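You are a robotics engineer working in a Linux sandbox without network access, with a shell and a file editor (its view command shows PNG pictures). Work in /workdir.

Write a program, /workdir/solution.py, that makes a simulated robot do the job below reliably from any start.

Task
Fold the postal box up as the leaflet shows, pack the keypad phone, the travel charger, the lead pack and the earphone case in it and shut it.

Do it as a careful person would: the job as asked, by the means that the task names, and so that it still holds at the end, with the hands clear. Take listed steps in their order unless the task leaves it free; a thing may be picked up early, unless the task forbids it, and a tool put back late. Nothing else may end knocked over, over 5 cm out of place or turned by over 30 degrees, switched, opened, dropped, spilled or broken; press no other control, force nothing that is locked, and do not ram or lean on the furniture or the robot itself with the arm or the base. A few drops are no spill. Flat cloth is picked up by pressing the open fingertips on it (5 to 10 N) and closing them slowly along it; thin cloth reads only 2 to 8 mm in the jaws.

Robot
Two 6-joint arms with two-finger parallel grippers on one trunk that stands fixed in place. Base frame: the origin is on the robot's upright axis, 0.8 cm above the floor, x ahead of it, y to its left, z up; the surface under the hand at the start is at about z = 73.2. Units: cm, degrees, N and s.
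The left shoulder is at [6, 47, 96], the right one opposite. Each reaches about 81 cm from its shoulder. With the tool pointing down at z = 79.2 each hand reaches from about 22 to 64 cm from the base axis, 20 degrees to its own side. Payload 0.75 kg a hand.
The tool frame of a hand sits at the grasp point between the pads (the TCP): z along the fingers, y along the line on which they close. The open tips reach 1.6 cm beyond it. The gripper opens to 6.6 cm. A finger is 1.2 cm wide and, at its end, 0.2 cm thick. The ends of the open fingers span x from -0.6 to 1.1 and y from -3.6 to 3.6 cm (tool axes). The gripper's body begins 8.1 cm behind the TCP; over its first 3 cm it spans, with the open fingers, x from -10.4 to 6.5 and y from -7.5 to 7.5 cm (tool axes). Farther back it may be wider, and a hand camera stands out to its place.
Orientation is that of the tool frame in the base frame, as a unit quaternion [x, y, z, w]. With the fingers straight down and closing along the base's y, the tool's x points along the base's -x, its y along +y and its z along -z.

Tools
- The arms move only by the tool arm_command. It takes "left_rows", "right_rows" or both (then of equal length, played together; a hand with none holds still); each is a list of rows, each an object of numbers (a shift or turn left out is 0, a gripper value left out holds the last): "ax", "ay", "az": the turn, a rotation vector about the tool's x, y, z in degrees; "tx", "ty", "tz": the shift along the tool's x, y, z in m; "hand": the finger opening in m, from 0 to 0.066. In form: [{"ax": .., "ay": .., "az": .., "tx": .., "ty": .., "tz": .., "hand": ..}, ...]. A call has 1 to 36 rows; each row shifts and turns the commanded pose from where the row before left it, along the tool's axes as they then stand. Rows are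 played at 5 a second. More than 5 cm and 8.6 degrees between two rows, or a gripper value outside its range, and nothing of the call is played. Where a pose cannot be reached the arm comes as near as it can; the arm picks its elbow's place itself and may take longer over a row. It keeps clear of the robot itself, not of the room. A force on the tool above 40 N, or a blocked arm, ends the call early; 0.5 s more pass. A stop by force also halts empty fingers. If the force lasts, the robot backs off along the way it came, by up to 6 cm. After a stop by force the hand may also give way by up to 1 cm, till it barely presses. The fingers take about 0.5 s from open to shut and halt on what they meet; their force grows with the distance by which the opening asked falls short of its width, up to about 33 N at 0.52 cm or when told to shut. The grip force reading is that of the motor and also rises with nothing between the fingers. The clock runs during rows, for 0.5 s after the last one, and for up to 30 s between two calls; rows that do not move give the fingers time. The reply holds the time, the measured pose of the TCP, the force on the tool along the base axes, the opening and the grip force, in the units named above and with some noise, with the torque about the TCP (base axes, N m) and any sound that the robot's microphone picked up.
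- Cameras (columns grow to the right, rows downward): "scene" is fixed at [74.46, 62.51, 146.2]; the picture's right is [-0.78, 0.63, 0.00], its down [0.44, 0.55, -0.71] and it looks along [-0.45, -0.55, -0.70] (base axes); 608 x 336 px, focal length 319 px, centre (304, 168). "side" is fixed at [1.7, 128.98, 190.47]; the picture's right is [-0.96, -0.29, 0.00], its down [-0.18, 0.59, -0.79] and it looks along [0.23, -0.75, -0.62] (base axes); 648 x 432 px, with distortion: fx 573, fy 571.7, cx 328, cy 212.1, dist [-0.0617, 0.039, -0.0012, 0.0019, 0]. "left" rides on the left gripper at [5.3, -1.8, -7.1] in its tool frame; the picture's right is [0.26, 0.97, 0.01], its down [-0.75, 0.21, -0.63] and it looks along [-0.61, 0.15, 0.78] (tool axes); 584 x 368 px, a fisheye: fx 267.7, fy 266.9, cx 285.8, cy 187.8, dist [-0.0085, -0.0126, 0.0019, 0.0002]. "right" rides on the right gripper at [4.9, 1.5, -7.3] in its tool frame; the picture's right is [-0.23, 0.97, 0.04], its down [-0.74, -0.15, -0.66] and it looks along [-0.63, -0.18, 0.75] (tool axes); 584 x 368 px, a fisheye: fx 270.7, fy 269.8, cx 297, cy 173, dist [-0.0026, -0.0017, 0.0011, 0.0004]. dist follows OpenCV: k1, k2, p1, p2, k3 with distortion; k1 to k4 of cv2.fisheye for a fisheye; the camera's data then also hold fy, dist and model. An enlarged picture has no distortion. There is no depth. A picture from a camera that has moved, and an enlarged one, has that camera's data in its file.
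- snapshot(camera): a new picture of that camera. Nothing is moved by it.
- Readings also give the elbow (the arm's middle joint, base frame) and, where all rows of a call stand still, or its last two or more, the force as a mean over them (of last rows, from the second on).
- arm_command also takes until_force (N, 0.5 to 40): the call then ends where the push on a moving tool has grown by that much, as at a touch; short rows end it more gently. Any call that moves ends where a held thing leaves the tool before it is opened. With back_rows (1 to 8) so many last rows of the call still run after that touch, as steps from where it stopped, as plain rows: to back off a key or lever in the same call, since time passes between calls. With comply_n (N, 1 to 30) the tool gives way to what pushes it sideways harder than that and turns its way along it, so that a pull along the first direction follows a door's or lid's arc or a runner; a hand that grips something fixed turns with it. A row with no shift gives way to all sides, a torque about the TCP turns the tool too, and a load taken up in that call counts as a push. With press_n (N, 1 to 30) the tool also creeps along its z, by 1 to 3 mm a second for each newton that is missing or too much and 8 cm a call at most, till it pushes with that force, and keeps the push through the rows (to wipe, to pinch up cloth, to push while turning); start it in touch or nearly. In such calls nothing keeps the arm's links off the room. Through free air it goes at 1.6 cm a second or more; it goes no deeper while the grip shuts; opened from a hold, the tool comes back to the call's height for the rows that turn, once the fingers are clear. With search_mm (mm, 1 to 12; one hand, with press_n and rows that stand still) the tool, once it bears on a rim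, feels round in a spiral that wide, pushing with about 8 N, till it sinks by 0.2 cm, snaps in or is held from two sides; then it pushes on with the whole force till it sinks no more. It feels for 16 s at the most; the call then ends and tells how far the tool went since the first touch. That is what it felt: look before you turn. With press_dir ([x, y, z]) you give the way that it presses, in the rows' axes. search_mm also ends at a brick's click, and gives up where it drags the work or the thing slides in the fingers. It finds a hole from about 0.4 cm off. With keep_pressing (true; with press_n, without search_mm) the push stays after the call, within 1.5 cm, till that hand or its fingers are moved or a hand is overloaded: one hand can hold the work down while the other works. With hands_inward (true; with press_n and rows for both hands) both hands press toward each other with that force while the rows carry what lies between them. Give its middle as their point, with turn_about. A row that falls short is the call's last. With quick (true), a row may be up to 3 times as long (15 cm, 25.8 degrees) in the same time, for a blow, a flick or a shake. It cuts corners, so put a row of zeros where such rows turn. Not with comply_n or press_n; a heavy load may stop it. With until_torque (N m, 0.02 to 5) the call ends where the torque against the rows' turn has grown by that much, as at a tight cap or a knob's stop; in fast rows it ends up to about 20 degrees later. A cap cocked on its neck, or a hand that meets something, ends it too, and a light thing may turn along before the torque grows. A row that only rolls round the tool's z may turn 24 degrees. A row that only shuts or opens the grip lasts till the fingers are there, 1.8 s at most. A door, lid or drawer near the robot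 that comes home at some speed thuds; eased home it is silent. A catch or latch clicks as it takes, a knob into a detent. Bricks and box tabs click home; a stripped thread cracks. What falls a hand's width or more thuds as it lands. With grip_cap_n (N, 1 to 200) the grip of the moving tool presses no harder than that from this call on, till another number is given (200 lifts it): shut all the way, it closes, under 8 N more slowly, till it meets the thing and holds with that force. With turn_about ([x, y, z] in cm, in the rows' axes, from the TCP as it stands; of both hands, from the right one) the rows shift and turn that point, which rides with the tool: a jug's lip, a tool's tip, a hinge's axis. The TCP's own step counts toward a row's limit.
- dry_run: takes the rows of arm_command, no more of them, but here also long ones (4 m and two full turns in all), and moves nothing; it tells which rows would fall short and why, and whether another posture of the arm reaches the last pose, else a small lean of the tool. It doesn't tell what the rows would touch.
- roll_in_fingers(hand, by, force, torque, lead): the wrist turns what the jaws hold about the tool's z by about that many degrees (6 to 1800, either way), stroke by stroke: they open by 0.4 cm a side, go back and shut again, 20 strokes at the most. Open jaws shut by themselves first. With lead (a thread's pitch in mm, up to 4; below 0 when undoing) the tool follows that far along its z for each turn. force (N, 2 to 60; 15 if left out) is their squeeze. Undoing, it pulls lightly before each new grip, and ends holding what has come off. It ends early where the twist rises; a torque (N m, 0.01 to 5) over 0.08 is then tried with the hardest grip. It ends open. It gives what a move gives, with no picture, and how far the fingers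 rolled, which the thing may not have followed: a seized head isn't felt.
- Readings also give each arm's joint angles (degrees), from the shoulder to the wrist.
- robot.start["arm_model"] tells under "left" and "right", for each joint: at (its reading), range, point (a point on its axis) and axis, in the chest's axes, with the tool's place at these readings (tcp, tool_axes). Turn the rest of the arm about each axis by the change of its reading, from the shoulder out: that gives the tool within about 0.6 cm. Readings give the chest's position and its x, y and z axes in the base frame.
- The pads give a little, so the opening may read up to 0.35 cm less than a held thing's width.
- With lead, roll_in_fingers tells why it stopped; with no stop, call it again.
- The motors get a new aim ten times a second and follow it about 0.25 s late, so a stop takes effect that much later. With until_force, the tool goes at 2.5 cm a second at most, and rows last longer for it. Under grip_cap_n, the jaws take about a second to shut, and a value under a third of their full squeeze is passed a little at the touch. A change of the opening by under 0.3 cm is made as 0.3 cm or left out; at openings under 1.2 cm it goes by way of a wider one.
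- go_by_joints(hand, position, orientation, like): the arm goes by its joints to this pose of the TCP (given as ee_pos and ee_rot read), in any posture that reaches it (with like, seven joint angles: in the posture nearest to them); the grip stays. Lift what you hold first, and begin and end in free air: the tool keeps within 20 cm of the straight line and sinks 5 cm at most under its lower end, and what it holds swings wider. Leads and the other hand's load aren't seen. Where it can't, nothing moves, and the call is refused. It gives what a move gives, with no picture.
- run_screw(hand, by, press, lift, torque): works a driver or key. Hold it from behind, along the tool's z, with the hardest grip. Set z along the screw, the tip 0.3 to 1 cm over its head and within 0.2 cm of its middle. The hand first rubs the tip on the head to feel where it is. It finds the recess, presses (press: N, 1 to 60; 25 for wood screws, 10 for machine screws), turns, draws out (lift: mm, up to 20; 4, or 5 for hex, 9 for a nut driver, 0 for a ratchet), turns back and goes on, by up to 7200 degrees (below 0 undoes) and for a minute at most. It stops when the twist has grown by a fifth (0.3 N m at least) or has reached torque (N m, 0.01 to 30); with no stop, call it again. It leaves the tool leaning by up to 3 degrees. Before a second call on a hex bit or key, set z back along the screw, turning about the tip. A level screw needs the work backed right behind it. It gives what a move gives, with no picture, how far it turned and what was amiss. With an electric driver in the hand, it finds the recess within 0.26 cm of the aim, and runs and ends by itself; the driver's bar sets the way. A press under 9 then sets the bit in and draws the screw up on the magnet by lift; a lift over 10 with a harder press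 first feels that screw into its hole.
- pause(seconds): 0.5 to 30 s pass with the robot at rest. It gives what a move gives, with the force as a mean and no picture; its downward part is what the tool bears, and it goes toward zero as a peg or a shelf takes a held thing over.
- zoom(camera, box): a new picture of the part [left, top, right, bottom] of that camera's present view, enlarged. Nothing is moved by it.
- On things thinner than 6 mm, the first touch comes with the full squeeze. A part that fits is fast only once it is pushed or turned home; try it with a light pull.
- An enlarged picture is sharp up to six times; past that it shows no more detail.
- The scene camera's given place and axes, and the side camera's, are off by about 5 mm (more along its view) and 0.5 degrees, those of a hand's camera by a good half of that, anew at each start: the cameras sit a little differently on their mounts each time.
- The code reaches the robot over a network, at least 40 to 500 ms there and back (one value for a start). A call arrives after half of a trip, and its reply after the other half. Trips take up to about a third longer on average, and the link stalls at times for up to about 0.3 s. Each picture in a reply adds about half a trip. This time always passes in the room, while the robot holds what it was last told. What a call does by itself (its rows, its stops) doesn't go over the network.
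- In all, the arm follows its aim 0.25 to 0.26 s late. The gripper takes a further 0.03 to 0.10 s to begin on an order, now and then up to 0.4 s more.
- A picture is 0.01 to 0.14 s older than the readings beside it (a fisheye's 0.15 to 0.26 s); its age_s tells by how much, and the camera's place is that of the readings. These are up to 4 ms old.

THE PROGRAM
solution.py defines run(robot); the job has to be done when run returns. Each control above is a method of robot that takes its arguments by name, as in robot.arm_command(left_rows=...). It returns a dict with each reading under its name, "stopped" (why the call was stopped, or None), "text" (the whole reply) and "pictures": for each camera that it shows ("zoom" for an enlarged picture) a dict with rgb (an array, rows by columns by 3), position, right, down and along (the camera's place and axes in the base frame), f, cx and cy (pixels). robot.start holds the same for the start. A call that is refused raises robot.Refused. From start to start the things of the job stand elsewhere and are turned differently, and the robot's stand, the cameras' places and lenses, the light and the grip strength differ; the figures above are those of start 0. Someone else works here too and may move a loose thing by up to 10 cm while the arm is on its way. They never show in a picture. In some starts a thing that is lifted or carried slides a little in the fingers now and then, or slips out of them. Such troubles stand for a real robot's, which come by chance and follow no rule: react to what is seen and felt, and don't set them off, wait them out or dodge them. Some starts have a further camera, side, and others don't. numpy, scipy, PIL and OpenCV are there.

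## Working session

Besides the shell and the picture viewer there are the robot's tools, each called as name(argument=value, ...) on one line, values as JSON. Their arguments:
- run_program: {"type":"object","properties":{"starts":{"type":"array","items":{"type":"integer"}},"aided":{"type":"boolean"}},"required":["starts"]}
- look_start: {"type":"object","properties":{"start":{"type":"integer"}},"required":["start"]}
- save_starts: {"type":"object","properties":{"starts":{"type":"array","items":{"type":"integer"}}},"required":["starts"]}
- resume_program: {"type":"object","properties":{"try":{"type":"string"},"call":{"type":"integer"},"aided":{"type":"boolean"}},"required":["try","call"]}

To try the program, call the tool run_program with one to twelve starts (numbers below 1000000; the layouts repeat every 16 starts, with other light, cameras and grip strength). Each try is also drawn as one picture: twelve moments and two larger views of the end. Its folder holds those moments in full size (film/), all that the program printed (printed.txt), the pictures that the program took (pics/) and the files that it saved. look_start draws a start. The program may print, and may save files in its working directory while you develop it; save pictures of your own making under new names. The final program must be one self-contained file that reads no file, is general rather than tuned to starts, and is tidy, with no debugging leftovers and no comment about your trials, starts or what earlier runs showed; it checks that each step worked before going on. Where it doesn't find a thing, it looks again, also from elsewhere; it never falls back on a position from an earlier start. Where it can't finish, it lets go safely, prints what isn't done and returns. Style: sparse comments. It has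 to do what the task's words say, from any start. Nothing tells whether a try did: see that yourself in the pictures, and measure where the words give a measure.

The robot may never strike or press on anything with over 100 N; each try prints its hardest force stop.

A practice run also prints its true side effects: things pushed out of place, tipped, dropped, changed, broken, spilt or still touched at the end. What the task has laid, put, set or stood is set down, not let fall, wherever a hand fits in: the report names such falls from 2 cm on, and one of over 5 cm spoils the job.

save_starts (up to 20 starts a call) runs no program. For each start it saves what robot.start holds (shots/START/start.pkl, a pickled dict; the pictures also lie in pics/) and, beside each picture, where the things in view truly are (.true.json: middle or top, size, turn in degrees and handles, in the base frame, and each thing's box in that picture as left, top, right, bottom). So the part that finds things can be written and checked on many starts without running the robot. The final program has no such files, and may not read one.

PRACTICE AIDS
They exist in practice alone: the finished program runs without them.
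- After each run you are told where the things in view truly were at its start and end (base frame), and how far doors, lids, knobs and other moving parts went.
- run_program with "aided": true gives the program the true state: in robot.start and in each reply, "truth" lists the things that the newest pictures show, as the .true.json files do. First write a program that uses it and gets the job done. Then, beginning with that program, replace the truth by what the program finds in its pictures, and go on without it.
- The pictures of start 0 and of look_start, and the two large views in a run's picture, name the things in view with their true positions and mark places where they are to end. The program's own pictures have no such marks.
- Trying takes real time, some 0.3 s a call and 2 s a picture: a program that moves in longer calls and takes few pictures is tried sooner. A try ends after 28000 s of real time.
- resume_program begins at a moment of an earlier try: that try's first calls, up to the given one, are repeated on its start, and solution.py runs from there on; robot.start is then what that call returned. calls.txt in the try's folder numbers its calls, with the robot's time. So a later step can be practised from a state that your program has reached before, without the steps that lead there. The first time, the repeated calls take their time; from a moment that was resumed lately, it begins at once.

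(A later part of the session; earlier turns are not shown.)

View /tmp/b.png

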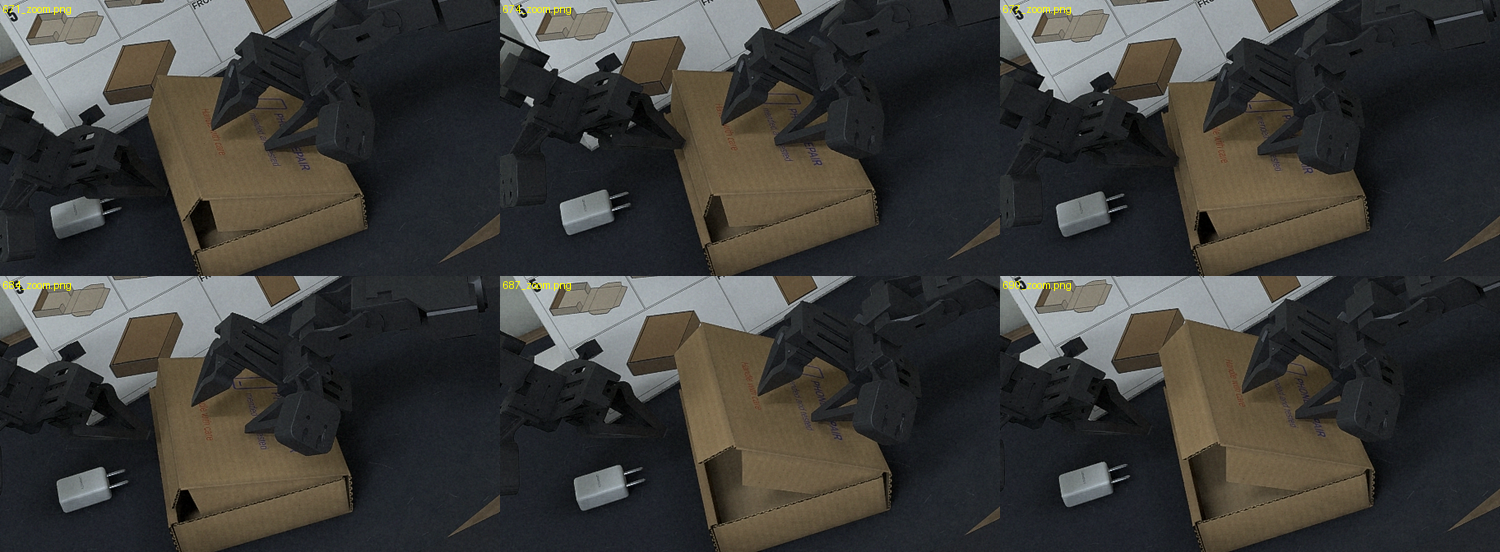

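```bash
cd /workdir && wc -l src/*.py && cat mk.sh && cat src/a_base.py src/b_kin.py src/c_box.py
```

```text
  180 src/a_base.py
   53 src/b_kin.py
  107 src/c_box.py
  131 src/d_arm.py
  162 src/e_rig.py
  200 src/g_moves.py
   45 src/h_plan.py
  157 src/i_fold.py
    1 src/x_cal.py
   17 src/x_dev.py
   71 src/x_job.py
   12 src/x_world.py
 1136 total
cd /workdir; cat src/[a-w]_*.py src/x_{dev,world,cal,job}.py $@ > solution.py
import re
from collections import namedtuple
from types import SimpleNamespace

import cv2
import numpy as np
from scipy.ndimage import map_coordinates
from scipy.optimize import least_squares
from scipy.spatial.transform import Rotation

X, Y, Z = np.eye(3)
SIDES = ('left', 'right')
DOWN = np.diag([-1.0, 1, -1])


def vec(*parts):
    return np.stack(np.broadcast_arrays(*parts), -1).astype(float)


def norm(v):
    return np.linalg.norm(v, axis=-1)


def unit(v):
    return v / norm(v)[..., None]


def rot(axis, deg):
    x, y, z = axis
    K = np.array([[0, -z, y], [z, 0, -x], [-y, x, 0]], float)
    a = np.radians(deg)[..., None, None]
    return np.eye(3) + np.sin(a) * K + (1 - np.cos(a)) * (K @ K)


def rotvec(R):
    return Rotation.from_matrix(R).as_rotvec()


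def pose(R=np.eye(3), p=(0, 0, 0)):
    T = np.zeros(np.broadcast_shapes(np.shape(R)[:-2], np.shape(p)[:-1]) + (4, 4))
    T[..., :3, :3], T[..., :3, 3], T[..., 3, 3] = R, p, 1
    return T


def shift(x=0, y=0, z=0):
    return pose(p=vec(x, y, z))


def turn(axis, deg):
    return pose(rot(axis, deg))


def twist(v):
    return pose(cv2.Rodrigues(np.array(v[3:6], float))[0], v[:3])


def inv(T):
    R = T[..., :3, :3].swapaxes(-1, -2)
    return pose(R, -(R @ T[..., :3, 3:])[..., 0])


def apply(T, pts):
    pts = np.asarray(pts, float)
    return pts @ T[..., :3, :3].swapaxes(-1, -2) + (T[..., None, :3, 3] if pts.ndim > 1 else T[..., :3, 3])


def blend(A, B, t):
    part = cv2.Rodrigues(t * rotvec(A[:3, :3].T @ B[:3, :3]))[0]
    return pose(A[:3, :3] @ part, A[:3, 3] + t * (B[:3, 3] - A[:3, 3]))


def gap(A, B):
    return norm(B[:3, 3] - A[:3, 3]), np.degrees(norm(rotvec(A[:3, :3].T @ B[:3, :3])))


def heading(T):
    return np.degrees(np.arctan2(T[..., 1, 0], T[..., 0, 0]))


def wrap(deg, period=360):
    return (deg + period / 2) % period - period / 2


def sin(deg):
    return np.sin(np.radians(deg))


def cos(deg):
    return np.cos(np.radians(deg))


def short_of(value, least):
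    return np.maximum(least - value, 0)


def block(xs, ys, zs):
    return np.array([(x, y, z) for x in xs for y in ys for z in zs], float)


def rectangle(x0, x1, y0, y1):
    return np.array([(x0, y0), (x1, y0), (x1, y1), (x0, y1)], float)


def prism(outline, low, high):
    """A convex solid as its bounding planes, from an anticlockwise outline."""
    along = np.roll(outline, -1, 0) - outline
    out = unit(vec(along[:, 1], -along[:, 0], 0))
    planes = [[*n, -n[:2] @ p] for n, p in zip(out, outline)] + [[0, 0, 1, -high], [0, 0, -1, low]]
    return np.array(planes + planes[-1:] * (10 - len(planes)))


def distance(solids, pts):
    if not len(solids):
        return np.full(pts.shape[:-1], 99.0)
    planes = np.asarray(solids, np.float32).swapaxes(0, 1)
    flat = np.ones((4, pts[..., 0].size), np.float32)
    flat[:3] = pts.reshape(-1, 3).T
    return (planes.reshape(-1, 4) @ flat).reshape(10, len(solids), -1).max(0).min(0).reshape(pts.shape[:-1])


class Failed(Exception):
    pass


class View:
    """A picture with its camera's lens and pose."""

    def __init__(self, pic):
        self.rgb = np.ascontiguousarray(pic['rgb'])
        self.h, self.w = self.rgb.shape[:2]
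        axes = np.array([pic['right'], pic['down'], pic['along']], float).T
        self.T = pose(Rotation.from_matrix(axes).as_matrix(), pic['position'])
        self.f = np.array([pic['f'], pic.get('fy', pic['f'])], float)
        self.c = np.array([pic['cx'], pic['cy']], float) - 0.5
        self.model = pic.get('model')
        self.dist = np.array(pic.get('dist', np.zeros(5)), float)

    def pixels(self, pts, T=None):
        q = apply(inv(self.T if T is None else T), pts)
        k = self.dist
        if self.model == 'fisheye':
            r = np.hypot(q[..., 0], q[..., 1]) + 1e-9
            a = np.minimum(np.arctan2(r, q[..., 2]), 1.6)
            s = a * a
            m = q[..., :2] * (a * (1 + s * (k[0] + s * (k[1] + s * (k[2] + s * k[3])))) / r)[..., None]
        else:
            m = q[..., :2] / np.maximum(q[..., 2:], 1e-3)
            x, y = np.clip(m[..., 0], -1.2, 1.2), np.clip(m[..., 1], -1.2, 1.2)
            s = x * x + y * y
            m = m * (1 + s * (k[0] + s * (k[1] + s * k[4])))[..., None] + np.stack(
                [2 * k[2] * x * y + k[3] * (s + 2 * x * x), k[2] * (s + 2 * y * y) + 2 * k[3] * x * y], -1)
        return m * self.f + self.c

    def rays(self, px, T=None):
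        m = (np.asarray(px, float) - self.c) / self.f
        k = self.dist
        if self.model == 'fisheye':
            r = np.linalg.norm(m, axis=-1) + 1e-9
            a = r.copy()
            for _ in range(8):
                s = np.minimum(a * a, 2.5)
                a = r / (1 + s * (k[0] + s * (k[1] + s * (k[2] + s * k[3]))))
            d = np.concatenate([m * (np.sin(a) / r)[..., None], np.cos(a)[..., None]], -1)
        else:
            m = cv2.undistortPoints(m.reshape(-1, 1, 2), np.eye(3), k).reshape(m.shape)
            d = np.concatenate([m, np.ones_like(m[..., :1])], -1)
            d /= np.linalg.norm(d, axis=-1, keepdims=True)
        return d @ (self.T if T is None else T)[:3, :3].T

    def on_plane(self, px, z):
        d = self.rays(px)
        return self.T[:3, 3] + d * ((z - self.T[2, 3]) / d[..., 2:])

    def inside(self, px, margin=2):
        return ((px >= margin) & (px <= np.array([self.w, self.h]) - 1 - margin)).all(-1)

    def sample(self, pts, image=None):
        px = self.pixels(pts).astype(np.float32)
        return cv2.remap(self.rgb if image is None else image, px[..., 0], px[..., 1], cv2.INTER_LINEAR)


class Kinematics:
    """Six joints with a spherical wrist, built from the robot's own model."""

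    def __init__(self, start, side):
        m = start['arm_model'][side]
        used = [i for i, r in enumerate(m['range']) if r[1] > r[0]]
        chest = pose(np.array(start['chest axes'], float).T, start['chest position'])
        self.used = used
        self.limits = np.array(m['range'], float)[used]
        self.axis = np.array([unit(chest[:3, :3] @ m['axis'][i]) for i in used])
        self.point = apply(chest, np.array(m['point'])[used])
        self.tool = chest @ pose(Rotation.from_matrix(np.array(m['tool_axes']).T).as_matrix(), m['tcp'])
        self.tool, self.axis, self.point = self.chain(-np.array(m['at'])[used])
        self.shoulder = self.point[1]
        self.wrist = apply(inv(self.tool), self.point[4])

    def chain(self, q):
        R, t = np.eye(3), np.zeros(np.shape(q)[:-1] + (3,))
        axes, points = [], []
        for i, (a, p) in enumerate(zip(self.axis, self.point)):
            points.append(R @ p + t)
            R = R @ rot(a, q[..., i])
            axes.append(R @ a)
            t = points[-1] - R @ p
        return pose(R, t) @ self.tool, np.stack(axes, -2), np.stack(points, -2)

    def forward(self, q):
        return self.chain(q)[0]

    def jacobian(self, q):
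        T, axes, points = self.chain(q)
        return np.concatenate([np.cross(axes, T[..., None, :3, 3] - points), axes], -1)

    def inverse(self, T):
        """Joint angles for poses; beyond reach the elbow's angle turns negative."""
        d = apply(T, self.wrist) - self.shoulder
        upper, fore = self.point[2] - self.point[1], self.point[4] - self.point[2]
        a, b, c = norm(upper), norm(fore), norm(d)
        rise = np.arcsin(d[..., 2] / c)
        over = np.maximum(c - a - b, 0) / a
        up = rise + np.arccos(np.clip((a * a + c * c - b * b) / (2 * a * c), -1, 1)) - over
        down = rise - np.arccos(np.clip((b * b + c * c - a * a) / (2 * b * c), -1, 1)) + over
        q = np.zeros(np.shape(c) + (6,))
        q[..., 0] = np.degrees(np.arctan2(d[..., 1], d[..., 0])) * np.sign(self.axis[0, 2])
        q[..., 1] = np.degrees(np.arctan2(upper[2], upper[0]) - up)
        q[..., 2] = np.degrees(np.arctan2(fore[2], fore[0]) - down) - q[..., 1]
        frame = self.tool[:3, :3].T @ np.array([np.cross(self.axis[4], self.axis[3]), self.axis[4], self.axis[3]]).T
        W = frame.T @ (inv(self.forward(q)) @ T)[..., :3, :3] @ frame
        sign = np.sign(self.axis[5] @ self.axis[3])
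        q[..., 3:] = np.degrees(vec(np.arctan2(W[..., 1, 2], W[..., 0, 2]), np.arccos(np.clip(W[..., 2, 2], -1, 1)),
                                    sign * np.arctan2(W[..., 2, 1], -W[..., 2, 0])))
        return q

# The blank's die cut, flat: x across it, y from the front wall to the lid, z up from the card's middle.
HALF = 0.14
SIDE_X, WALL_Y, EAR_Y, RIM_Y, INNER_Y, WING_X, FLAP_Y = 11.14, 8.67, 8.32, 13.55, 14.25, 10.69, 29.86


def mirrored(points):
    return points + [(-x, y) for x, y in points[::-1]]


def die_cut():
    """Panels by name: parent, a point of the crease, the way the panel extends from it, outline."""
    cut = {
        'base': (None, (0, 0), Y, mirrored([(SIDE_X, -WALL_Y), (SIDE_X, WALL_Y)])),
        'front': ('base', (0, -WALL_Y), -Y, mirrored([(11.3, -RIM_Y), (11.3, -WALL_Y)])),
        'rim': ('front', (0, -RIM_Y), -Y, mirrored([(10.9, -INNER_Y), (10.9, -RIM_Y)])),
        'inner': ('rim', (0, -INNER_Y), -Y, mirrored([(10.57, -18.77), (10.9, -INNER_Y)])),
        'back': ('base', (0, WALL_Y), Y, mirrored([(SIDE_X, WALL_Y), (SIDE_X, RIM_Y)])),
        'lid': ('back', (0, RIM_Y), Y, mirrored([(WING_X, RIM_Y), (WING_X, FLAP_Y)])),
        'flap': ('lid', (0, FLAP_Y), Y, mirrored([(10.28, FLAP_Y), (9.04, 34.06)])),
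    }
    for s, tag in ((1, '+'), (-1, '-')):
        half = {
            'side': ('base', (s * SIDE_X, 0), s * X,
                     [(SIDE_X, -EAR_Y), (16.05, -EAR_Y), (16.05, EAR_Y), (SIDE_X, EAR_Y)]),
            'front ear': ('side' + tag, (0, -EAR_Y), -Y,
                          [(11.48, -14.16), (14.86, -14.16), (15.88, -12.14), (15.88, -EAR_Y), (11.48, -EAR_Y)]),
            'back ear': ('side' + tag, (0, EAR_Y), Y,
                         [(11.48, EAR_Y), (15.88, EAR_Y), (15.88, 12.14), (14.86, 14.14), (11.48, 14.14)]),
            'wing': ('lid', (s * WING_X, 0), s * X,
                     [(WING_X, 14.3), (11.5, 14.6), (12.4, 15.1), (13.2, 15.95), (14.1, 17.4), (14.82, 18.86),
                      (14.82, 27.77), (WING_X, 29.33)]),
            'tab': ('inner', (0, -18.77), -Y, [(4.62, -19.06), (7.72, -19.06), (7.88, -18.77), (4.46, -18.77)]),
        }
        for name, (parent, crease, way, outline) in half.items():
            cut[name + tag] = (parent, crease, way, [(s * x, y) for x, y in outline][::s])
    return {name: (parent, np.array([*crease, 0.0]), way, np.array(outline))
            for name, (parent, crease, way, outline) in cut.items()}


PANELS = die_cut()
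SLOTS = [np.array([(x - 1.82, -8.07), (x - 1.82, -7.64), (x + 1.82, -7.64), (x + 1.82, -8.07)]) for x in (-6.17, 6.17)]


def panel_poses(angles):
    poses = {None: np.eye(4)}
    for name, (parent, crease, way, _) in PANELS.items():
        R = rot((way[1], -way[0], 0), angles.get(name, 0.0))
        poses[name] = poses[parent] @ pose(R, crease - R @ crease)
    return poses


def outside_by(outline, pts):
    """How far points lie outside a convex anticlockwise outline (below zero: inside)."""
    along = np.roll(outline, -1, 0) - outline
    out = np.c_[along[:, 1], -along[:, 0]] / np.linalg.norm(along, axis=1)[:, None]
    return (pts[..., :2] @ out.T - (out * outline).sum(1)).max(-1)


def edge_samples(step=0.5):
    """Points on the panels' edges: panel, place, direction, whether it is a cut edge."""
    rows = []
    for name, outline in [(n, p[3]) for n, p in PANELS.items()] + [(None, slot) for slot in SLOTS]:
        for a, b in zip(outline, np.roll(outline, -1, 0)):
            way = unit([*(b - a), 0])
            n = int(round(np.linalg.norm(b - a) / step))
            for t in (np.arange(n) + 0.5) / max(n, 1):
                p = np.array([*(a + t * (b - a)), 0])
                beyond = p + np.outer([0.05, 0.45], np.cross(way, Z))
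                covered = np.min([outside_by(v[3], beyond) for v in PANELS.values()], 0) < 0
                if name is None or not covered.any():
                    rows.append((name or 'base', p, way, 'slot' if name is None else 'cut'))
                else:
                    rows.append((name, p, way, 'crease' if covered[0] else 'slit'))
    return tuple(np.array(column) for column in zip(*rows))


EDGES = edge_samples()
SLABS = {name: prism(panel[3], -HALF, HALF) for name, panel in PANELS.items() if not name.startswith('tab')}
LENGTH = {name: float(((outline - crease[:2]) @ way[:2]).max()) for name, (_, crease, way, outline) in PANELS.items()}
WIDTH = {name: float(np.ptp(outline @ np.cross(way, Z)[:2])) for name, (_, _, way, outline) in PANELS.items()}


class Box:
    """Where the box lies and how far each crease is folded."""

    def __init__(self, place):
        self.place = place
        self.angles = dict.fromkeys(PANELS, 0.0)

    def panels(self, bent=None):
        return panel_poses({**self.angles, **(bent or {})})

    def crease(self, name, bent=None):
        """A crease's frame: x along it from its middle, y where the flat panel points, z to its inside."""
        parent, point, way, outline = PANELS[name]
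        along = np.cross(way, Z)
        span = (outline - point[:2]) @ along[:2]
        return self.panels(bent)[parent] @ pose(np.array([along, way, Z]).T, point + along * (span.max() + span.min()) / 2)

    def solids(self, bent=None, lift=np.eye(4)):
        poses = self.panels(bent)
        return [slab @ inv(lift @ poses[name]) for name, slab in SLABS.items()]

    def corners(self, bent=None):
        poses = self.panels(bent)
        return np.vstack([apply(poses[name], vec(*PANELS[name][3].T, 0)) for name in SLABS])
```

```bash
cd /workdir && cat src/d_arm.py src/e_rig.py
```

```text
TIP_Z, WIDE = 1.65, 6.6
FINGER_CUTS = np.array([(TIP_Z, -0.22, 0.78, 0.0, 0.17), (-3.0, -2.0, 1.85, 0.48, 2.25), (-4.8, -2.7, 2.8, 0.66, 2.7),
                        (-7.2, -2.0, 2.0, 0.75, 2.75)])


def finger_points():
    rows = []
    for z in (TIP_Z, 0.9, 0.1, -0.9, -1.9, -3.0, -4.0, -4.8, -6.0, -7.2):
        x0, x1, y0, y1 = (np.interp(-z, -FINGER_CUTS[:, 0], column) for column in FINGER_CUTS.T[1:])
        rows.append(block((x0, x1), (y0, y1), [z]))
    return np.vstack(rows)


FINGER = finger_points()
HOUSINGS = [block((-1.85, 1.85), np.linspace(-7.5, 7.5, 7), (-7.2, -10)),
            block((-11, -8, -5, -2), (-2.7, 0, 2.7), (-9.5, -14)),
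            block((3.5, 6.5), (-3.3, 0, 3.3), (-7, -9.5)),
            block((-3.5, 3.5), (-3.5, 3.5), (-11, -14, -17, -20, -23))]
HAND_BALLS = np.array([(0, y, -8.6, 2.3) for y in (-6, -3, 0, 3, 6)] + [(-8.3, 0, -11.8, 3.7), (-4, 0, -11.8, 3.5),
                      (4.7, 0, -8.3, 3.0), (0, 0, -12, 4.2), (0, 0, -16, 4.2)])
FINGER_BALLS = np.array([(0.3, 0.3, 0.9, 0.9), (0.1, 0.9, -1.3, 1.6), (0, 1.6, -4.5, 2.6)])


def fingers(opening):
    one = FINGER + (0, opening / 2, 0)
    return [one, one * (1, -1, 1)]


def wrench(force, lever=np.zeros(3)):
    return np.concatenate(np.broadcast_arrays(force, np.cross(lever, force)), -1)


class Arm:
    """One arm: maps between its readings and the true tool pose, and makes up for its soft joints."""

    FRICTION = np.array([0.25, 0.58, 0.3, 0.15, 0.08, 0.33])
    STIFFNESS = np.array([43, 265, 227, 10, 37, 10.4]) * 100
    MOST_GIVE = 5.8
    EASY = np.array([(-40, 115), (-45, 62), (34, 150), (-120, 120), (16, 112), (-163, 163)], float)

    def __init__(self, start, side):
        self.side, self.sign = side, 1 if side == 'left' else -1
        self.kin = Kinematics(start, side)
        self.errors = np.zeros(18)
        self.read(start)
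        self.camera = inv(self.reading) @ View(start['pictures'][side]).T
        self.asked = self.opening
        self.engaged, self.load = False, None
        self.restart()

    def read(self, reply):
        self.reading = pose(Rotation.from_quat(reply[self.side + '_ee_rot']).as_matrix(), reply[self.side + '_ee_pos'])
        self.q = self.kin.inverse(self.reading)
        self.opening = reply[self.side + '_grip_width']
        self.grip = reply[self.side + '_finger_force']
        self.force = np.array(reply.get(self.side + '_mean force', reply[self.side + '_force']))

    def restart(self):
        self.command, self.aim = self.reading, self.q
        self.push = self.way = self.strain = self.bias = np.zeros(6)

    def mount(self, errors=None):
        errors = self.errors if errors is None else errors
        return pose(p=self.kin.shoulder) @ twist(errors[:6]) @ pose(p=-self.kin.shoulder)

    def true_pose(self, q, errors=None):
        errors = self.errors if errors is None else errors
        return self.mount(errors) @ self.kin.forward(q + errors[6:12])

    def camera_pose(self, q, errors=None):
        errors = self.errors if errors is None else errors
        return self.true_pose(q, errors) @ self.camera @ twist(errors[12:])

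    def joints(self, T):
        return self.kin.inverse(inv(self.mount()) @ T) - self.errors[6:12]

    @property
    def pose(self):
        return self.true_pose(self.q)

    @property
    def goal(self):
        return self.true_pose(self.aim)

    def awkward(self, q):
        return 0.15 * (short_of(q, self.EASY[:, 0]) + short_of(self.EASY[:, 1], q)).sum(-1)

    def balls(self, q, opening):
        T, _, joints = self.kin.chain(q + self.errors[6:12])
        one = FINGER_BALLS + (0, opening / 2, 0, 0)
        hand = np.vstack([one, one * (1, -1, 1, 1), HAND_BALLS])
        t = np.linspace(0, 1, 7)[:, None]
        links = [joints[..., a:a + 1, :] * (1 - t) + joints[..., b:b + 1, :] * t for a, b in ((4, 2), (2, 1))]
        centres = np.concatenate([apply(T, hand[:, :3])] + links, -2)
        return apply(self.mount(), centres), np.r_[hand[:, 3], [4.0] * 7, [5.5] * 7]

    def give(self, q, push):
        """How far the joints, and the tool with them, yield under a push."""
        J = self.kin.jacobian(q)
        strain = (J * push[..., None, :]).sum(-1) / self.STIFFNESS
        return np.degrees(strain), norm((J[..., :3] * strain[..., None]).sum(-2))

    def order(self, q, push, opening):
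        """The pose to command so that the joints come to q against their friction and a push."""
        strain, far = self.give(q, push)
        strain = strain * self.MOST_GIVE / max(far, self.MOST_GIVE)
        self.way = np.clip(self.way + (q - self.aim) / 0.08 + (strain - self.strain) / 0.4, -1, 1)
        self.aim, self.push, self.strain = q, push, strain
        if opening is not None:
            self.asked = opening = min(max(float(opening), 0.0), WIDE)
        low, high = self.kin.limits.T
        return self.kin.forward(np.clip(q + strain + self.way * self.FRICTION + self.bias, low + 0.7, high - 0.7)), opening

    def divided(self, orders):
        here, pieces = self.command, []
        for there, opening in orders:
            far, wide = gap(here, there)
            count = int(max(far / 4.6, wide / 8.2)) + 1
            pieces += [(blend(here, there, i / count), None) for i in range(1, count)] + [(there, opening)]
            here = there
        return pieces

    def rows(self, orders, count):
        rows = []
        for there, opening in orders[:count]:
            step, self.command = inv(self.command) @ there, there
            values = [*step[:3, 3] / 100, *np.degrees(rotvec(step[:3, :3]))] + ([] if opening is None else [round(opening / 100, 5)])
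            rows.append(dict(zip(('tx', 'ty', 'tz', 'ax', 'ay', 'az', 'hand'), map(float, values))))
        return rows + [{'tx': 0.0}] * (count - len(rows))


PLATFORM = prism(rectangle(-40, 17, -90, 90), 77.5, 83.3)


class Rig:
    """Both arms, what stands around them, and the moves that they can make."""

    def __init__(self, robot):
        self.robot = robot
        self.arms = [Arm(robot.start, side) for side in SIDES]
        self.reply = robot.start
        self.random = np.random.default_rng(1)
        self.box = None
        self.table = 76.0
        self.top = rectangle(30, 60, -50, 50)
        self.fixtures = []
        self.items = {}
        self.heard = ''

    def other(self, arm):
        return self.arms[1 - self.arms.index(arm)]

    def send(self, tracks, rest=0, **options):
        """Plays each arm's list of (joints, push, opening)."""
        orders = {arm: [arm.order(*step) for step in track + track[-1:] * rest] for arm, track in tracks.items()}
        while any(orders.values()):
            orders = {arm: arm.divided(order) for arm, order in orders.items()}
            count = min(max(map(len, orders.values())), 36)
            self.reply = self.robot.arm_command(**{arm.side + '_rows': arm.rows(order, count) for arm, order in orders.items()},
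                                                **options)
            lines, stop = self.reply['text'].split('\n'), self.reply['stopped']
            self.heard += ''.join(line for line in lines if 'click' in line)
            for arm in self.arms:
                arm.read(self.reply)
            if stop and 'left the tool' in stop and not any(arm.load for arm in self.arms):
                # A wall that folds away from a finger counts as lost, too.
                count = int(re.search(r'\d+|$', stop)[0] or count)
                for arm in self.arms:
                    orders[arm], arm.command = orders.get(arm, [])[count:] or [(arm.command, arm.asked)], arm.reading
                continue
            trouble = stop or ''.join(line for line in lines if 'short by' in line)
            if trouble:
                for arm in self.arms if stop else orders:
                    arm.restart()
                raise Failed('a move ended early: ' + trouble)
            orders = {arm: order[count:] for arm, order in orders.items()}

    def track(self, arm, poses, push=None, opening=None, step=1.5, angle=5.0):
        """Straight pieces through the poses; push and opening are one value or one for each pose."""
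        poses = np.reshape(poses, (-1, 4, 4))
        pushes = np.broadcast_to(arm.push if push is None else push, (len(poses), 6))
        openings = np.broadcast_to(opening, len(poses))
        here, load, track = arm.goal, arm.push, []
        for there, new, width in zip(poses, pushes, openings):
            far, wide = gap(here, there)
            count = int(max(far / step, wide / angle, np.abs(arm.give(arm.aim, new - load)[0]).max() / 1.5)) + 1
            for t in np.arange(1, count + 1) / count:
                track.append((arm.joints(blend(here, there, t)), load + t * (new - load), width))
            here, load = there, new
        return track

    def move(self, arm, poses, push=None, opening=None, step=1.5, angle=5.0, **options):
        self.send({arm: self.track(arm, poses, push, opening, step, angle)}, **options)

    def jaws(self, arm, opening, rest=1, **options):
        self.send({arm: [(arm.aim, arm.push, opening)]}, rest, **options)

    def settle(self, arm, within=0.12, tries=2):
        for _ in range(tries):
            far, wide = gap(arm.pose, arm.goal)
            if far < within and wide < 4 * within:
                break
            arm.bias = arm.bias + 0.8 * np.clip(arm.aim - arm.q, -1.5, 1.5)
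            self.send({arm: [(arm.aim, arm.push, None)]})

    def things(self, but=None):
        return [item.solid for item in self.items.values() if item is not but]

    def hand_cost(self, arm, T, opening, panels, frame=np.eye(4), room=-0.15, but=None):
        """How far a hand's pose is from easy reach and free room; the fingers may come within room."""
        q = arm.joints(T)
        shape = np.vstack(fingers(opening) + HOUSINGS)
        margin = np.clip(room + 0.2 * (-0.5 - shape[:, 2]), room, max(room, 1.0))
        pts = apply(T, shape)
        low = pts[..., 2].reshape(-1, len(shape)).min(0) < self.table + 13
        cost = arm.awkward(q) + short_of(pts[..., 2] - self.table, margin).max(-1)
        cost += short_of(distance([PLATFORM], pts[..., low, :]), 1.8).max(-1, initial=0)
        cost += short_of(distance(self.things(but), pts[..., low, :]), 0.6).max(-1, initial=0)
        cost += short_of(distance(self.fixtures, pts), 1.8).max(-1)
        cost += 2 * short_of(distance(panels, apply(inv(frame) @ T, shape)), margin).max(-1)
        return cost, q

    @staticmethod
    def crowding(first, second):
        apart = norm(first[0][..., :, None, :] - second[0][..., None, :, :]) - first[1][:, None] - second[1]
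        return short_of(apart, 2.0).max((-1, -2))

    def search(self, cost_of, ranges, rounds=22, size=48):
        """The cheapest values by differential evolution; a range is (low, liked, high) or a pair of choices."""
        low, liked, high = (np.array([r[i] for r in ranges.values()], float) for i in (0, -2, -1))
        free = np.array([len(r) == 3 for r in ranges.values()])
        draw = self.random

        def rated(batch):
            batch = np.where(free, np.clip(batch, low, high), np.where(abs(batch - low) < abs(batch - high), low, high))
            fault = cost_of(SimpleNamespace(**dict(zip(ranges, batch.T))))
            return np.c_[fault + 0.5 * (free * ((batch - liked) / (high - low)) ** 2).sum(1), fault, batch]

        anywhere = draw.uniform(low, high, (4 * size, len(low)))
        kept = rated(np.where(free, liked + (anywhere - liked) * draw.uniform(0.2, 1, (4 * size, 1)), anywhere))
        kept = kept[np.argsort(kept[:, 0])[:size]]
        for _ in range(rounds):
            own = kept[:, 2:]
            good, first, second = (own[draw.integers(0, count, size)] for count in (size // 6, size, size))
            mixed = own + draw.uniform(0.4, 0.9, (size, 1)) * (good - own + first - second)
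            tried = rated(np.where(draw.random(own.shape) < 0.8, mixed, own))
            kept = np.where(tried[:, :1] < kept[:, :1], tried, kept)
            kept = kept[np.argsort(kept[:, 0])]
        return SimpleNamespace(**dict(zip(ranges, kept[0, 2:])), fault=kept[0, 1], score=kept[0, 0])

    def route_cost(self, arm, corners, opening, but):
        t = np.linspace(0, 1, 13)[1:, None]
        q = np.concatenate([a[..., None, :] * (1 - t) + b[..., None, :] * t for a, b in zip(corners, corners[1:])], -2)
        panels = self.box.solids(None, self.box.place) if self.box else []
        other = self.other(arm)
        cost = self.hand_cost(arm, arm.true_pose(q), opening, panels, room=1.5, but=but)[0] - arm.awkward(q)
        cost = cost + self.crowding(arm.balls(q, opening), other.balls(other.aim, other.opening))
        return cost.sum(-1)

    def route(self, arm, goal, opening, but):
        fault = self.route_cost(arm, [arm.aim, goal], opening, but)
        if fault < 0.05:
            return [goal], 0
        T = arm.true_pose(arm.aim + self.random.uniform(0, 1, (40, 1)) * (goal - arm.aim))
        via = arm.joints(pose(p=self.random.uniform((-10, -12, 0), (8, 12, 18), (40, 3))) @ T)
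        faults = self.route_cost(arm, np.broadcast_arrays(arm.aim, via, goal), opening, but) + 100 * arm.awkward(via)
        best = np.argmin(faults + 0.002 * (norm(via - arm.aim) + norm(via - goal)))
        return ([via[best], goal], faults[best]) if faults[best] < fault else ([goal], fault)

    def travel(self, arm, T, opening=None, but=None, pace=1.0):
        """Goes through free air to a pose."""
        goal, width = arm.joints(T), arm.opening if opening is None else opening
        corners, fault = self.route(arm, goal, width, but)
        other = self.other(arm)
        if fault > 0.05 and not other.engaged and gap(other.goal, self.home(other))[0] > 2 and gap(T, self.home(arm))[0] > 2:
            self.park(other)
            corners, fault = self.route(arm, goal, width, but)
        track = []
        for a, b in zip([arm.aim] + corners, corners):
            poses = arm.kin.forward(np.linspace(a, b, 9))
            far, wide = np.max([gap(A, B) for A, B in zip(poses, poses[1:])], 0) * 8
            count = int(max(far / 4.0, wide / 7.5, np.abs(b - a).max() / 10) / pace) + 2
            steps = np.minimum(np.minimum(np.arange(count), np.arange(count)[::-1]) + 1, 2)
            track += [(a + (b - a) * t, np.zeros(6), opening) for t in np.cumsum(steps) / steps.sum()]
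        self.send({arm: track})

    def home(self, arm):
        return pose(rot(Z, -30 * arm.sign) @ DOWN, (32, 36 * arm.sign, 95))

    def park(self, arm):
        self.travel(arm, self.home(arm))
```

```bash
cd /workdir && cat src/g_moves.py src/h_plan.py
```

```text
# One moment of a move, in the box's frame: the working hand, the creases as bent then, the push that it takes.
Stage = namedtuple('Stage', 'pose opening bent push point way lift', defaults=(None, np.zeros(3), None, np.zeros(3), np.eye(4)))
CREASE_STIFFNESS = 0.009
SPIN = (0, 180)


def hand(frame, pitch, spin=0):
    """The tool with its fingertips about a frame's origin, closing along its y and tilted about that line."""
    return frame @ shift(z=0.5 * abs(sin(pitch))) @ turn(Y, pitch) @ pose(DOWN) @ turn(Z, spin) @ shift(-0.28, 0, -TIP_Z)


def set_after(bend):
    return 0.6 * max(bend - 15, 0)


def bend_for(set_angle):
    return 15 + set_angle / 0.6


def spring(box, name, angle):
    return CREASE_STIFFNESS * WIDTH[name] * max(angle - max(box.angles[name], set_after(angle)), 0)


def on_panel(box, name, bent, p):
    """The tool with a panel's edge between its jaws."""
    angle = {**box.angles, **bent}[name]
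    return hand(box.crease(name, bent) @ turn(X, angle - 90) @ shift(p.along, 0, LENGTH[name] - 2.6), p.pitch, p.spin)


class Press:
    """Shut fingers that hold a flat panel on the table."""

    def __init__(self, xs, ys, force=30):
        self.ranges = dict(hold_x=xs, hold_y=ys, hold_turn=(-270, 0, 270), hold_lean=(-35, 0, 35), hold_pitch=(-40, 0, 40))
        self.force = force

    @staticmethod
    def pose(p):
        return hand(shift(p.hold_x, p.hold_y, HALF) @ turn(Z, p.hold_turn) @ turn(X, p.hold_lean), p.hold_pitch)


class Sweep:
    """A fingertip takes a flat panel up by its cut edge, gets under it and carries it round its crease."""

    def __init__(self, box, name, hold, to, top=28, thrust=None):
        self.box, self.name, self.hold, self.to, self.top = box, name, hold, to, top
        self.thrust = thrust or 2.2 * WIDTH[name] / LENGTH[name]
        self.last, self.first_lean, self.upright, self.narrow = name, -4, 110, 3.0
        self.ranges = dict(along=(-3.2, 0, 3.2), pitch=(-35, 0, 35), lean=(-36, -30, -20), last_lean=(-25, -8, -2), spin=SPIN)

    def bent(self, angle):
        return {self.name: angle}

    def edge(self, bent=None):
        """The cut edge in the crease's frame, and the slope of the panel that it belongs to."""
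        T = inv(self.box.crease(self.name)) @ self.box.crease(self.last, bent)
        T = T @ turn(X, {**self.box.angles, **(bent or {})}[self.last])
        return apply(T, (0, LENGTH[self.last], -HALF)), (np.degrees(np.arctan2(T[2, 1], T[1, 1])) + 45) % 360 - 45

    def stage(self, p, bent, lean, thrust=0, lift=0, depth=0, opening=WIDE, inner=False):
        """The edge lies on a finger, depth from its tip; on a panel steeper than the finger, the tip pushes."""
        crease, (edge, angle) = self.box.crease(self.name), self.edge(bent)
        slope, panel = np.maximum(angle, (114 if inner else 84) + lean), crease[:3, :3] @ rot(X, angle)
        tip = edge + vec(p.along, -depth * cos(slope), -depth * sin(slope))
        tip[..., 2] = np.maximum(tip[..., 2], -HALF - 0.17 * sin(lean))
        frame = crease @ pose(p=tip) @ turn(X, lean) @ shift(y=opening / 2 if inner else -opening / 2)
        return Stage(hand(frame, p.pitch, p.spin), opening, bent, panel @ (0, -thrust, lift), apply(crease, tip), panel[:, 2])

    def flat(self):
        return self.edge()[0][2] < 0.4

    def beside(self, p):
        stage = self.stage(p, {}, self.first_lean) if self.flat() else self.swung(p, self.edge()[1])
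        return Stage(pose(p=0.7 * self.box.crease(self.name)[:3, 1] + 0.4 * Z) @ stage.pose, stage.opening)

    def lifted(self, p, angle, thrust):
        return self.stage(p, self.bent(angle), p.lean + 0.7 * max(angle - 30, 0), thrust, min(angle / 12, 1) * 0.55 * self.thrust, 0.1)

    def swung(self, p, angle):
        edge, rest = self.edge()
        depth = np.interp(angle, (rest + 25, rest + 55), (min(edge[2] + HALF, 1.2), 1.2)) + np.interp(angle, (70, 110), (0, 0.5))
        bent, lean = self.bent(angle), p.lean + (p.last_lean - p.lean) * min(angle / self.upright, 1)
        lift = spring(self.box, self.last, bent[self.last]) / (LENGTH[self.last] - np.interp(angle, (60, 80), (0, depth)))
        return self.stage(p, bent, lean, np.interp(angle, (15, 45), (0.25 * self.thrust, 0)), lift, depth,
                          np.interp(angle, (90, 130), (WIDE, self.narrow)))

    def stroke(self, p):
        rest = self.edge()[1]
        return [self.swung(p, angle) for angle in np.r_[rest, np.linspace(rest, self.to, int((self.to - rest) / 5) + 2)]]

    def stages(self, p):
        return [self.beside(p)] + [self.stage(p, {}, p.lean, self.thrust)] * int(self.flat()) + [
            self.swung(p, angle) for angle in np.linspace(self.edge()[1], self.to, 4)[1:]]


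class Hem(Sweep):
    """The inner wall is pushed over while the front wall stays down, so that they stay square to each other."""

    CREASES = ('front', 'rim', 'inner')
    PATH = [(9, 9, 8), (12, 14, 11), (10, 25, 12), (9, 45, 13), (8, 85, 12), (8, 150, 8)]

    def __init__(self, box, hold, to):
        super().__init__(box, 'front', hold, to, 59, 4.0)
        self.last = 'inner'
        self.upright = 70
        self.ranges['last_lean'] = (-3, 2, 6)

    def bent(self, angle):
        """The three creases' shares of the inner wall's slope."""
        rest = [self.box.angles[name] for name in self.CREASES]
        path = np.maximum([rest] + self.PATH, rest)
        return {name: np.interp(angle, path.sum(1), column) for name, column in zip(self.CREASES, path.T)}


class Roll(Sweep):
    """One finger raises the front wall and backs it while the other turns the inner wall down inside."""

    # The inner fingertip's distance from the wall and its height, the lean, two creases, the push inward and down.
    PATH = [(3.1, 6.1, -35, 70, 0, 3, 0), (3.1, 5.0, -24, 88, 3, 1, 3), (3.1, 3.8, -8, 92, 25, 0, 6),
            (3.1, 1.9, 8, 92, 55, 0, 5), (3.0, 0.15, 16, 92, 58, 0, 4), (0.84, 0.35, 16, 80, 100, -2, 0)]

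    def __init__(self, box, hold):
        super().__init__(box, 'front', hold, 89, thrust=7.0)
        self.first_lean, self.upright, self.narrow = -26, 85, WIDE
        self.ranges.update(lean=(-40, -34, -28), last_lean=(-42, -37, -34))

    def rolled(self, p, t):
        inside, height, lean, rim, inner, inward, down = (np.interp(t, range(len(self.PATH)), row) for row in zip(*self.PATH))
        crease, tip = self.box.crease('front'), vec(p.along, -inside, height)
        opening = max((inside + 0.2) / cos(lean), (inside + 0.2) * cos(lean) + (5 - height) * sin(lean - 6))
        return Stage(hand(crease @ pose(p=tip) @ turn(X, lean) @ shift(y=opening / 2), p.pitch, p.spin), opening,
                     {'front': 90, 'rim': rim, 'inner': inner}, crease[:3, :3] @ (0, -inward, -down), apply(crease, tip),
                     -Z if t <= 4 else -crease[:3, 1])

    def stroke(self, p):
        return super().stroke(p) + [self.stage(p, self.bent(self.to), p.last_lean, 0, 4, 1.2, opening) for opening in (5.9, 5.2, 4.5)]

    def stages(self, p):
        return super().stages(p) + [self.rolled(p, 4)]


class Lid(Sweep):
    """The lid raises the back wall, and then comes over the tray."""

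    def __init__(self, box, hold, to):
        super().__init__(box, 'back', hold, to, 45, 3.5)
        self.last, self.first_lean = 'lid', -38
        self.ranges.update(lean=(-50, -44, -38), last_lean=(-48, -40, -20))

    def bent(self, angle):
        lid = max(angle - 90, self.box.angles['lid'])
        return {'back': angle - lid, 'lid': lid}

    def swung(self, p, angle):
        lean = p.lean + (p.last_lean - p.lean) * np.interp(angle, (90, 180), (0, 1))
        depth = min(np.interp(angle, (60, 135, 160), (2.2, 4, 7)), 1.2 * self.edge(self.bent(angle))[0][2])
        return self.stage(p, self.bent(angle), lean, 0, 0.8, depth)


class Tuck:
    """A fingertip leads an ear round the end of its wall, low down: pushed higher up, the wall tips and the ear digs in."""

    ranges = dict(pitch=(14, 25, 42), last_lean=(10, 22, 28), spin=SPIN)

    def __init__(self, box, name, hold, to):
        self.box, self.name, self.hold, self.to = box, name, hold, to

    def stage(self, p, angle):
        _, _, way, outline = PANELS[self.name]
        out, end = np.sign(outline[0, 0]), way[1]
        along, onward = vec(-out * sin(angle), end * cos(angle), 0), -vec(out * cos(angle), end * sin(angle), 0)
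        tip = vec(out * SIDE_X, end * EAR_Y, 1.6) + 4.4 * along - (0.2 + 0.45 * abs(sin(angle))) * onward
        opening, lean = np.interp(angle, (60, 130), (5.5, 2.0)), np.interp(angle, (90, 150), (0, 1)) * p.last_lean
        frame = pose(p=tip) @ turn(Z, 90) @ turn(X, -out * lean) @ shift(y=out * opening / 2)
        return Stage(hand(frame, end * p.pitch, p.spin), opening, {self.name: max(angle + 10, self.box.angles[self.name])},
                     onward * spring(self.box, self.name, angle) / 4.4, tip, onward)

    def stroke(self, p, count=16):
        return [self.stage(p, angle) for angle in np.linspace(self.box.angles[self.name] - 30, self.to, count)]

    def stages(self, p):
        return self.stroke(p, 3) + [self.stage(p, 120)]


class Carry:
    """The box slides to a new place, held by a standing panel."""

    hold = None

    def __init__(self, box, handle, target, raised=None):
        self.box, self.handle, self.lift, self.raised = box, handle, inv(box.place) @ target, raised or {}
        span = max(WIDTH[handle] / 2 - 3.5, 0.3)
        self.ranges = dict(along=(-span, 0, span), pitch=(-45, 0, 45), spin=SPIN)

    def stages(self, p):
        grip = on_panel(self.box, self.handle, self.raised, p)
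        lifts = [blend(np.eye(4), self.lift, t) for t in np.linspace(0, 1, 4)]
        return [Stage(lift @ grip, 2.5, self.raised, lift=lift) for lift in lifts]


class Planner(Rig):
    """Chooses the hands' stances for a move, and the place where the box has to lie for it."""

    def move_cost(self, move, worker, p, place):
        holder, cost, last = self.other(worker), 0, None
        for stage in move.stages(p):
            panels = self.box.solids(stage.bent, stage.lift)
            more, q = self.hand_cost(worker, place @ stage.pose, stage.opening, panels, place)
            more += 0.15 * short_of(4.5, worker.give(q, wrench(place[..., :3, :3] @ stage.push))[1])
            balls = worker.balls(q, stage.opening)
            more += short_of(distance(panels, apply(inv(place), balls[0][..., -14:, :])), 5.5).max(-1)
            more += short_of(distance(self.fixtures + [PLATFORM], apply(place @ stage.lift, self.box.corners(stage.bent))), 1.0).max(-1)
            if move.hold:
                held, held_q = self.hand_cost(holder, place @ move.hold.pose(p), 0, panels, place)
                more += 0.01 * short_of(15, abs(np.cross((stage.pose - move.hold.pose(p))[..., :3, 3], stage.push)[..., 2]))
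                more += held + 0.5 * self.crowding(balls, holder.balls(held_q, 0))
            cost, last = np.maximum(cost, more) + 0.1 * more + (0 if last is None else 0.1 * short_of(100, np.abs(q - last).max(-1))), q
        return cost

    def place_cost(self, place):
        feet = apply(place, block((-SIDE_X, SIDE_X), (-RIM_Y, FLAP_Y), [0]))
        return short_of(-outside_by(self.top, feet), 2.0).max(-1)

    def stance(self, move):
        options = []
        for arm in self.arms:
            best = self.search(lambda p: self.move_cost(move, arm, p, self.box.place),
                               {**move.ranges, **(move.hold.ranges if move.hold else {})})
            best.arm = arm
            options.append(best)
        return min(options, key=lambda best: best.score)

    def place_for(self, move):
        here = self.box.place

        def place(p):
            return shift(p.dx, p.dy) @ here @ shift(y=8) @ turn(Z, p.yaw) @ shift(y=-8)

        ranges = dict(dx=(-20, 0, 20), dy=(-35, 0, 35), yaw=(-70, 0, 70), **move.ranges, **(move.hold.ranges if move.hold else {}))
        options = [self.search(lambda p: self.move_cost(move, arm, p, place(p)) + self.place_cost(place(p)), ranges, 30)
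                   for arm in self.arms]
        best = min(options, key=lambda best: best.score)
        return place(best), best
```

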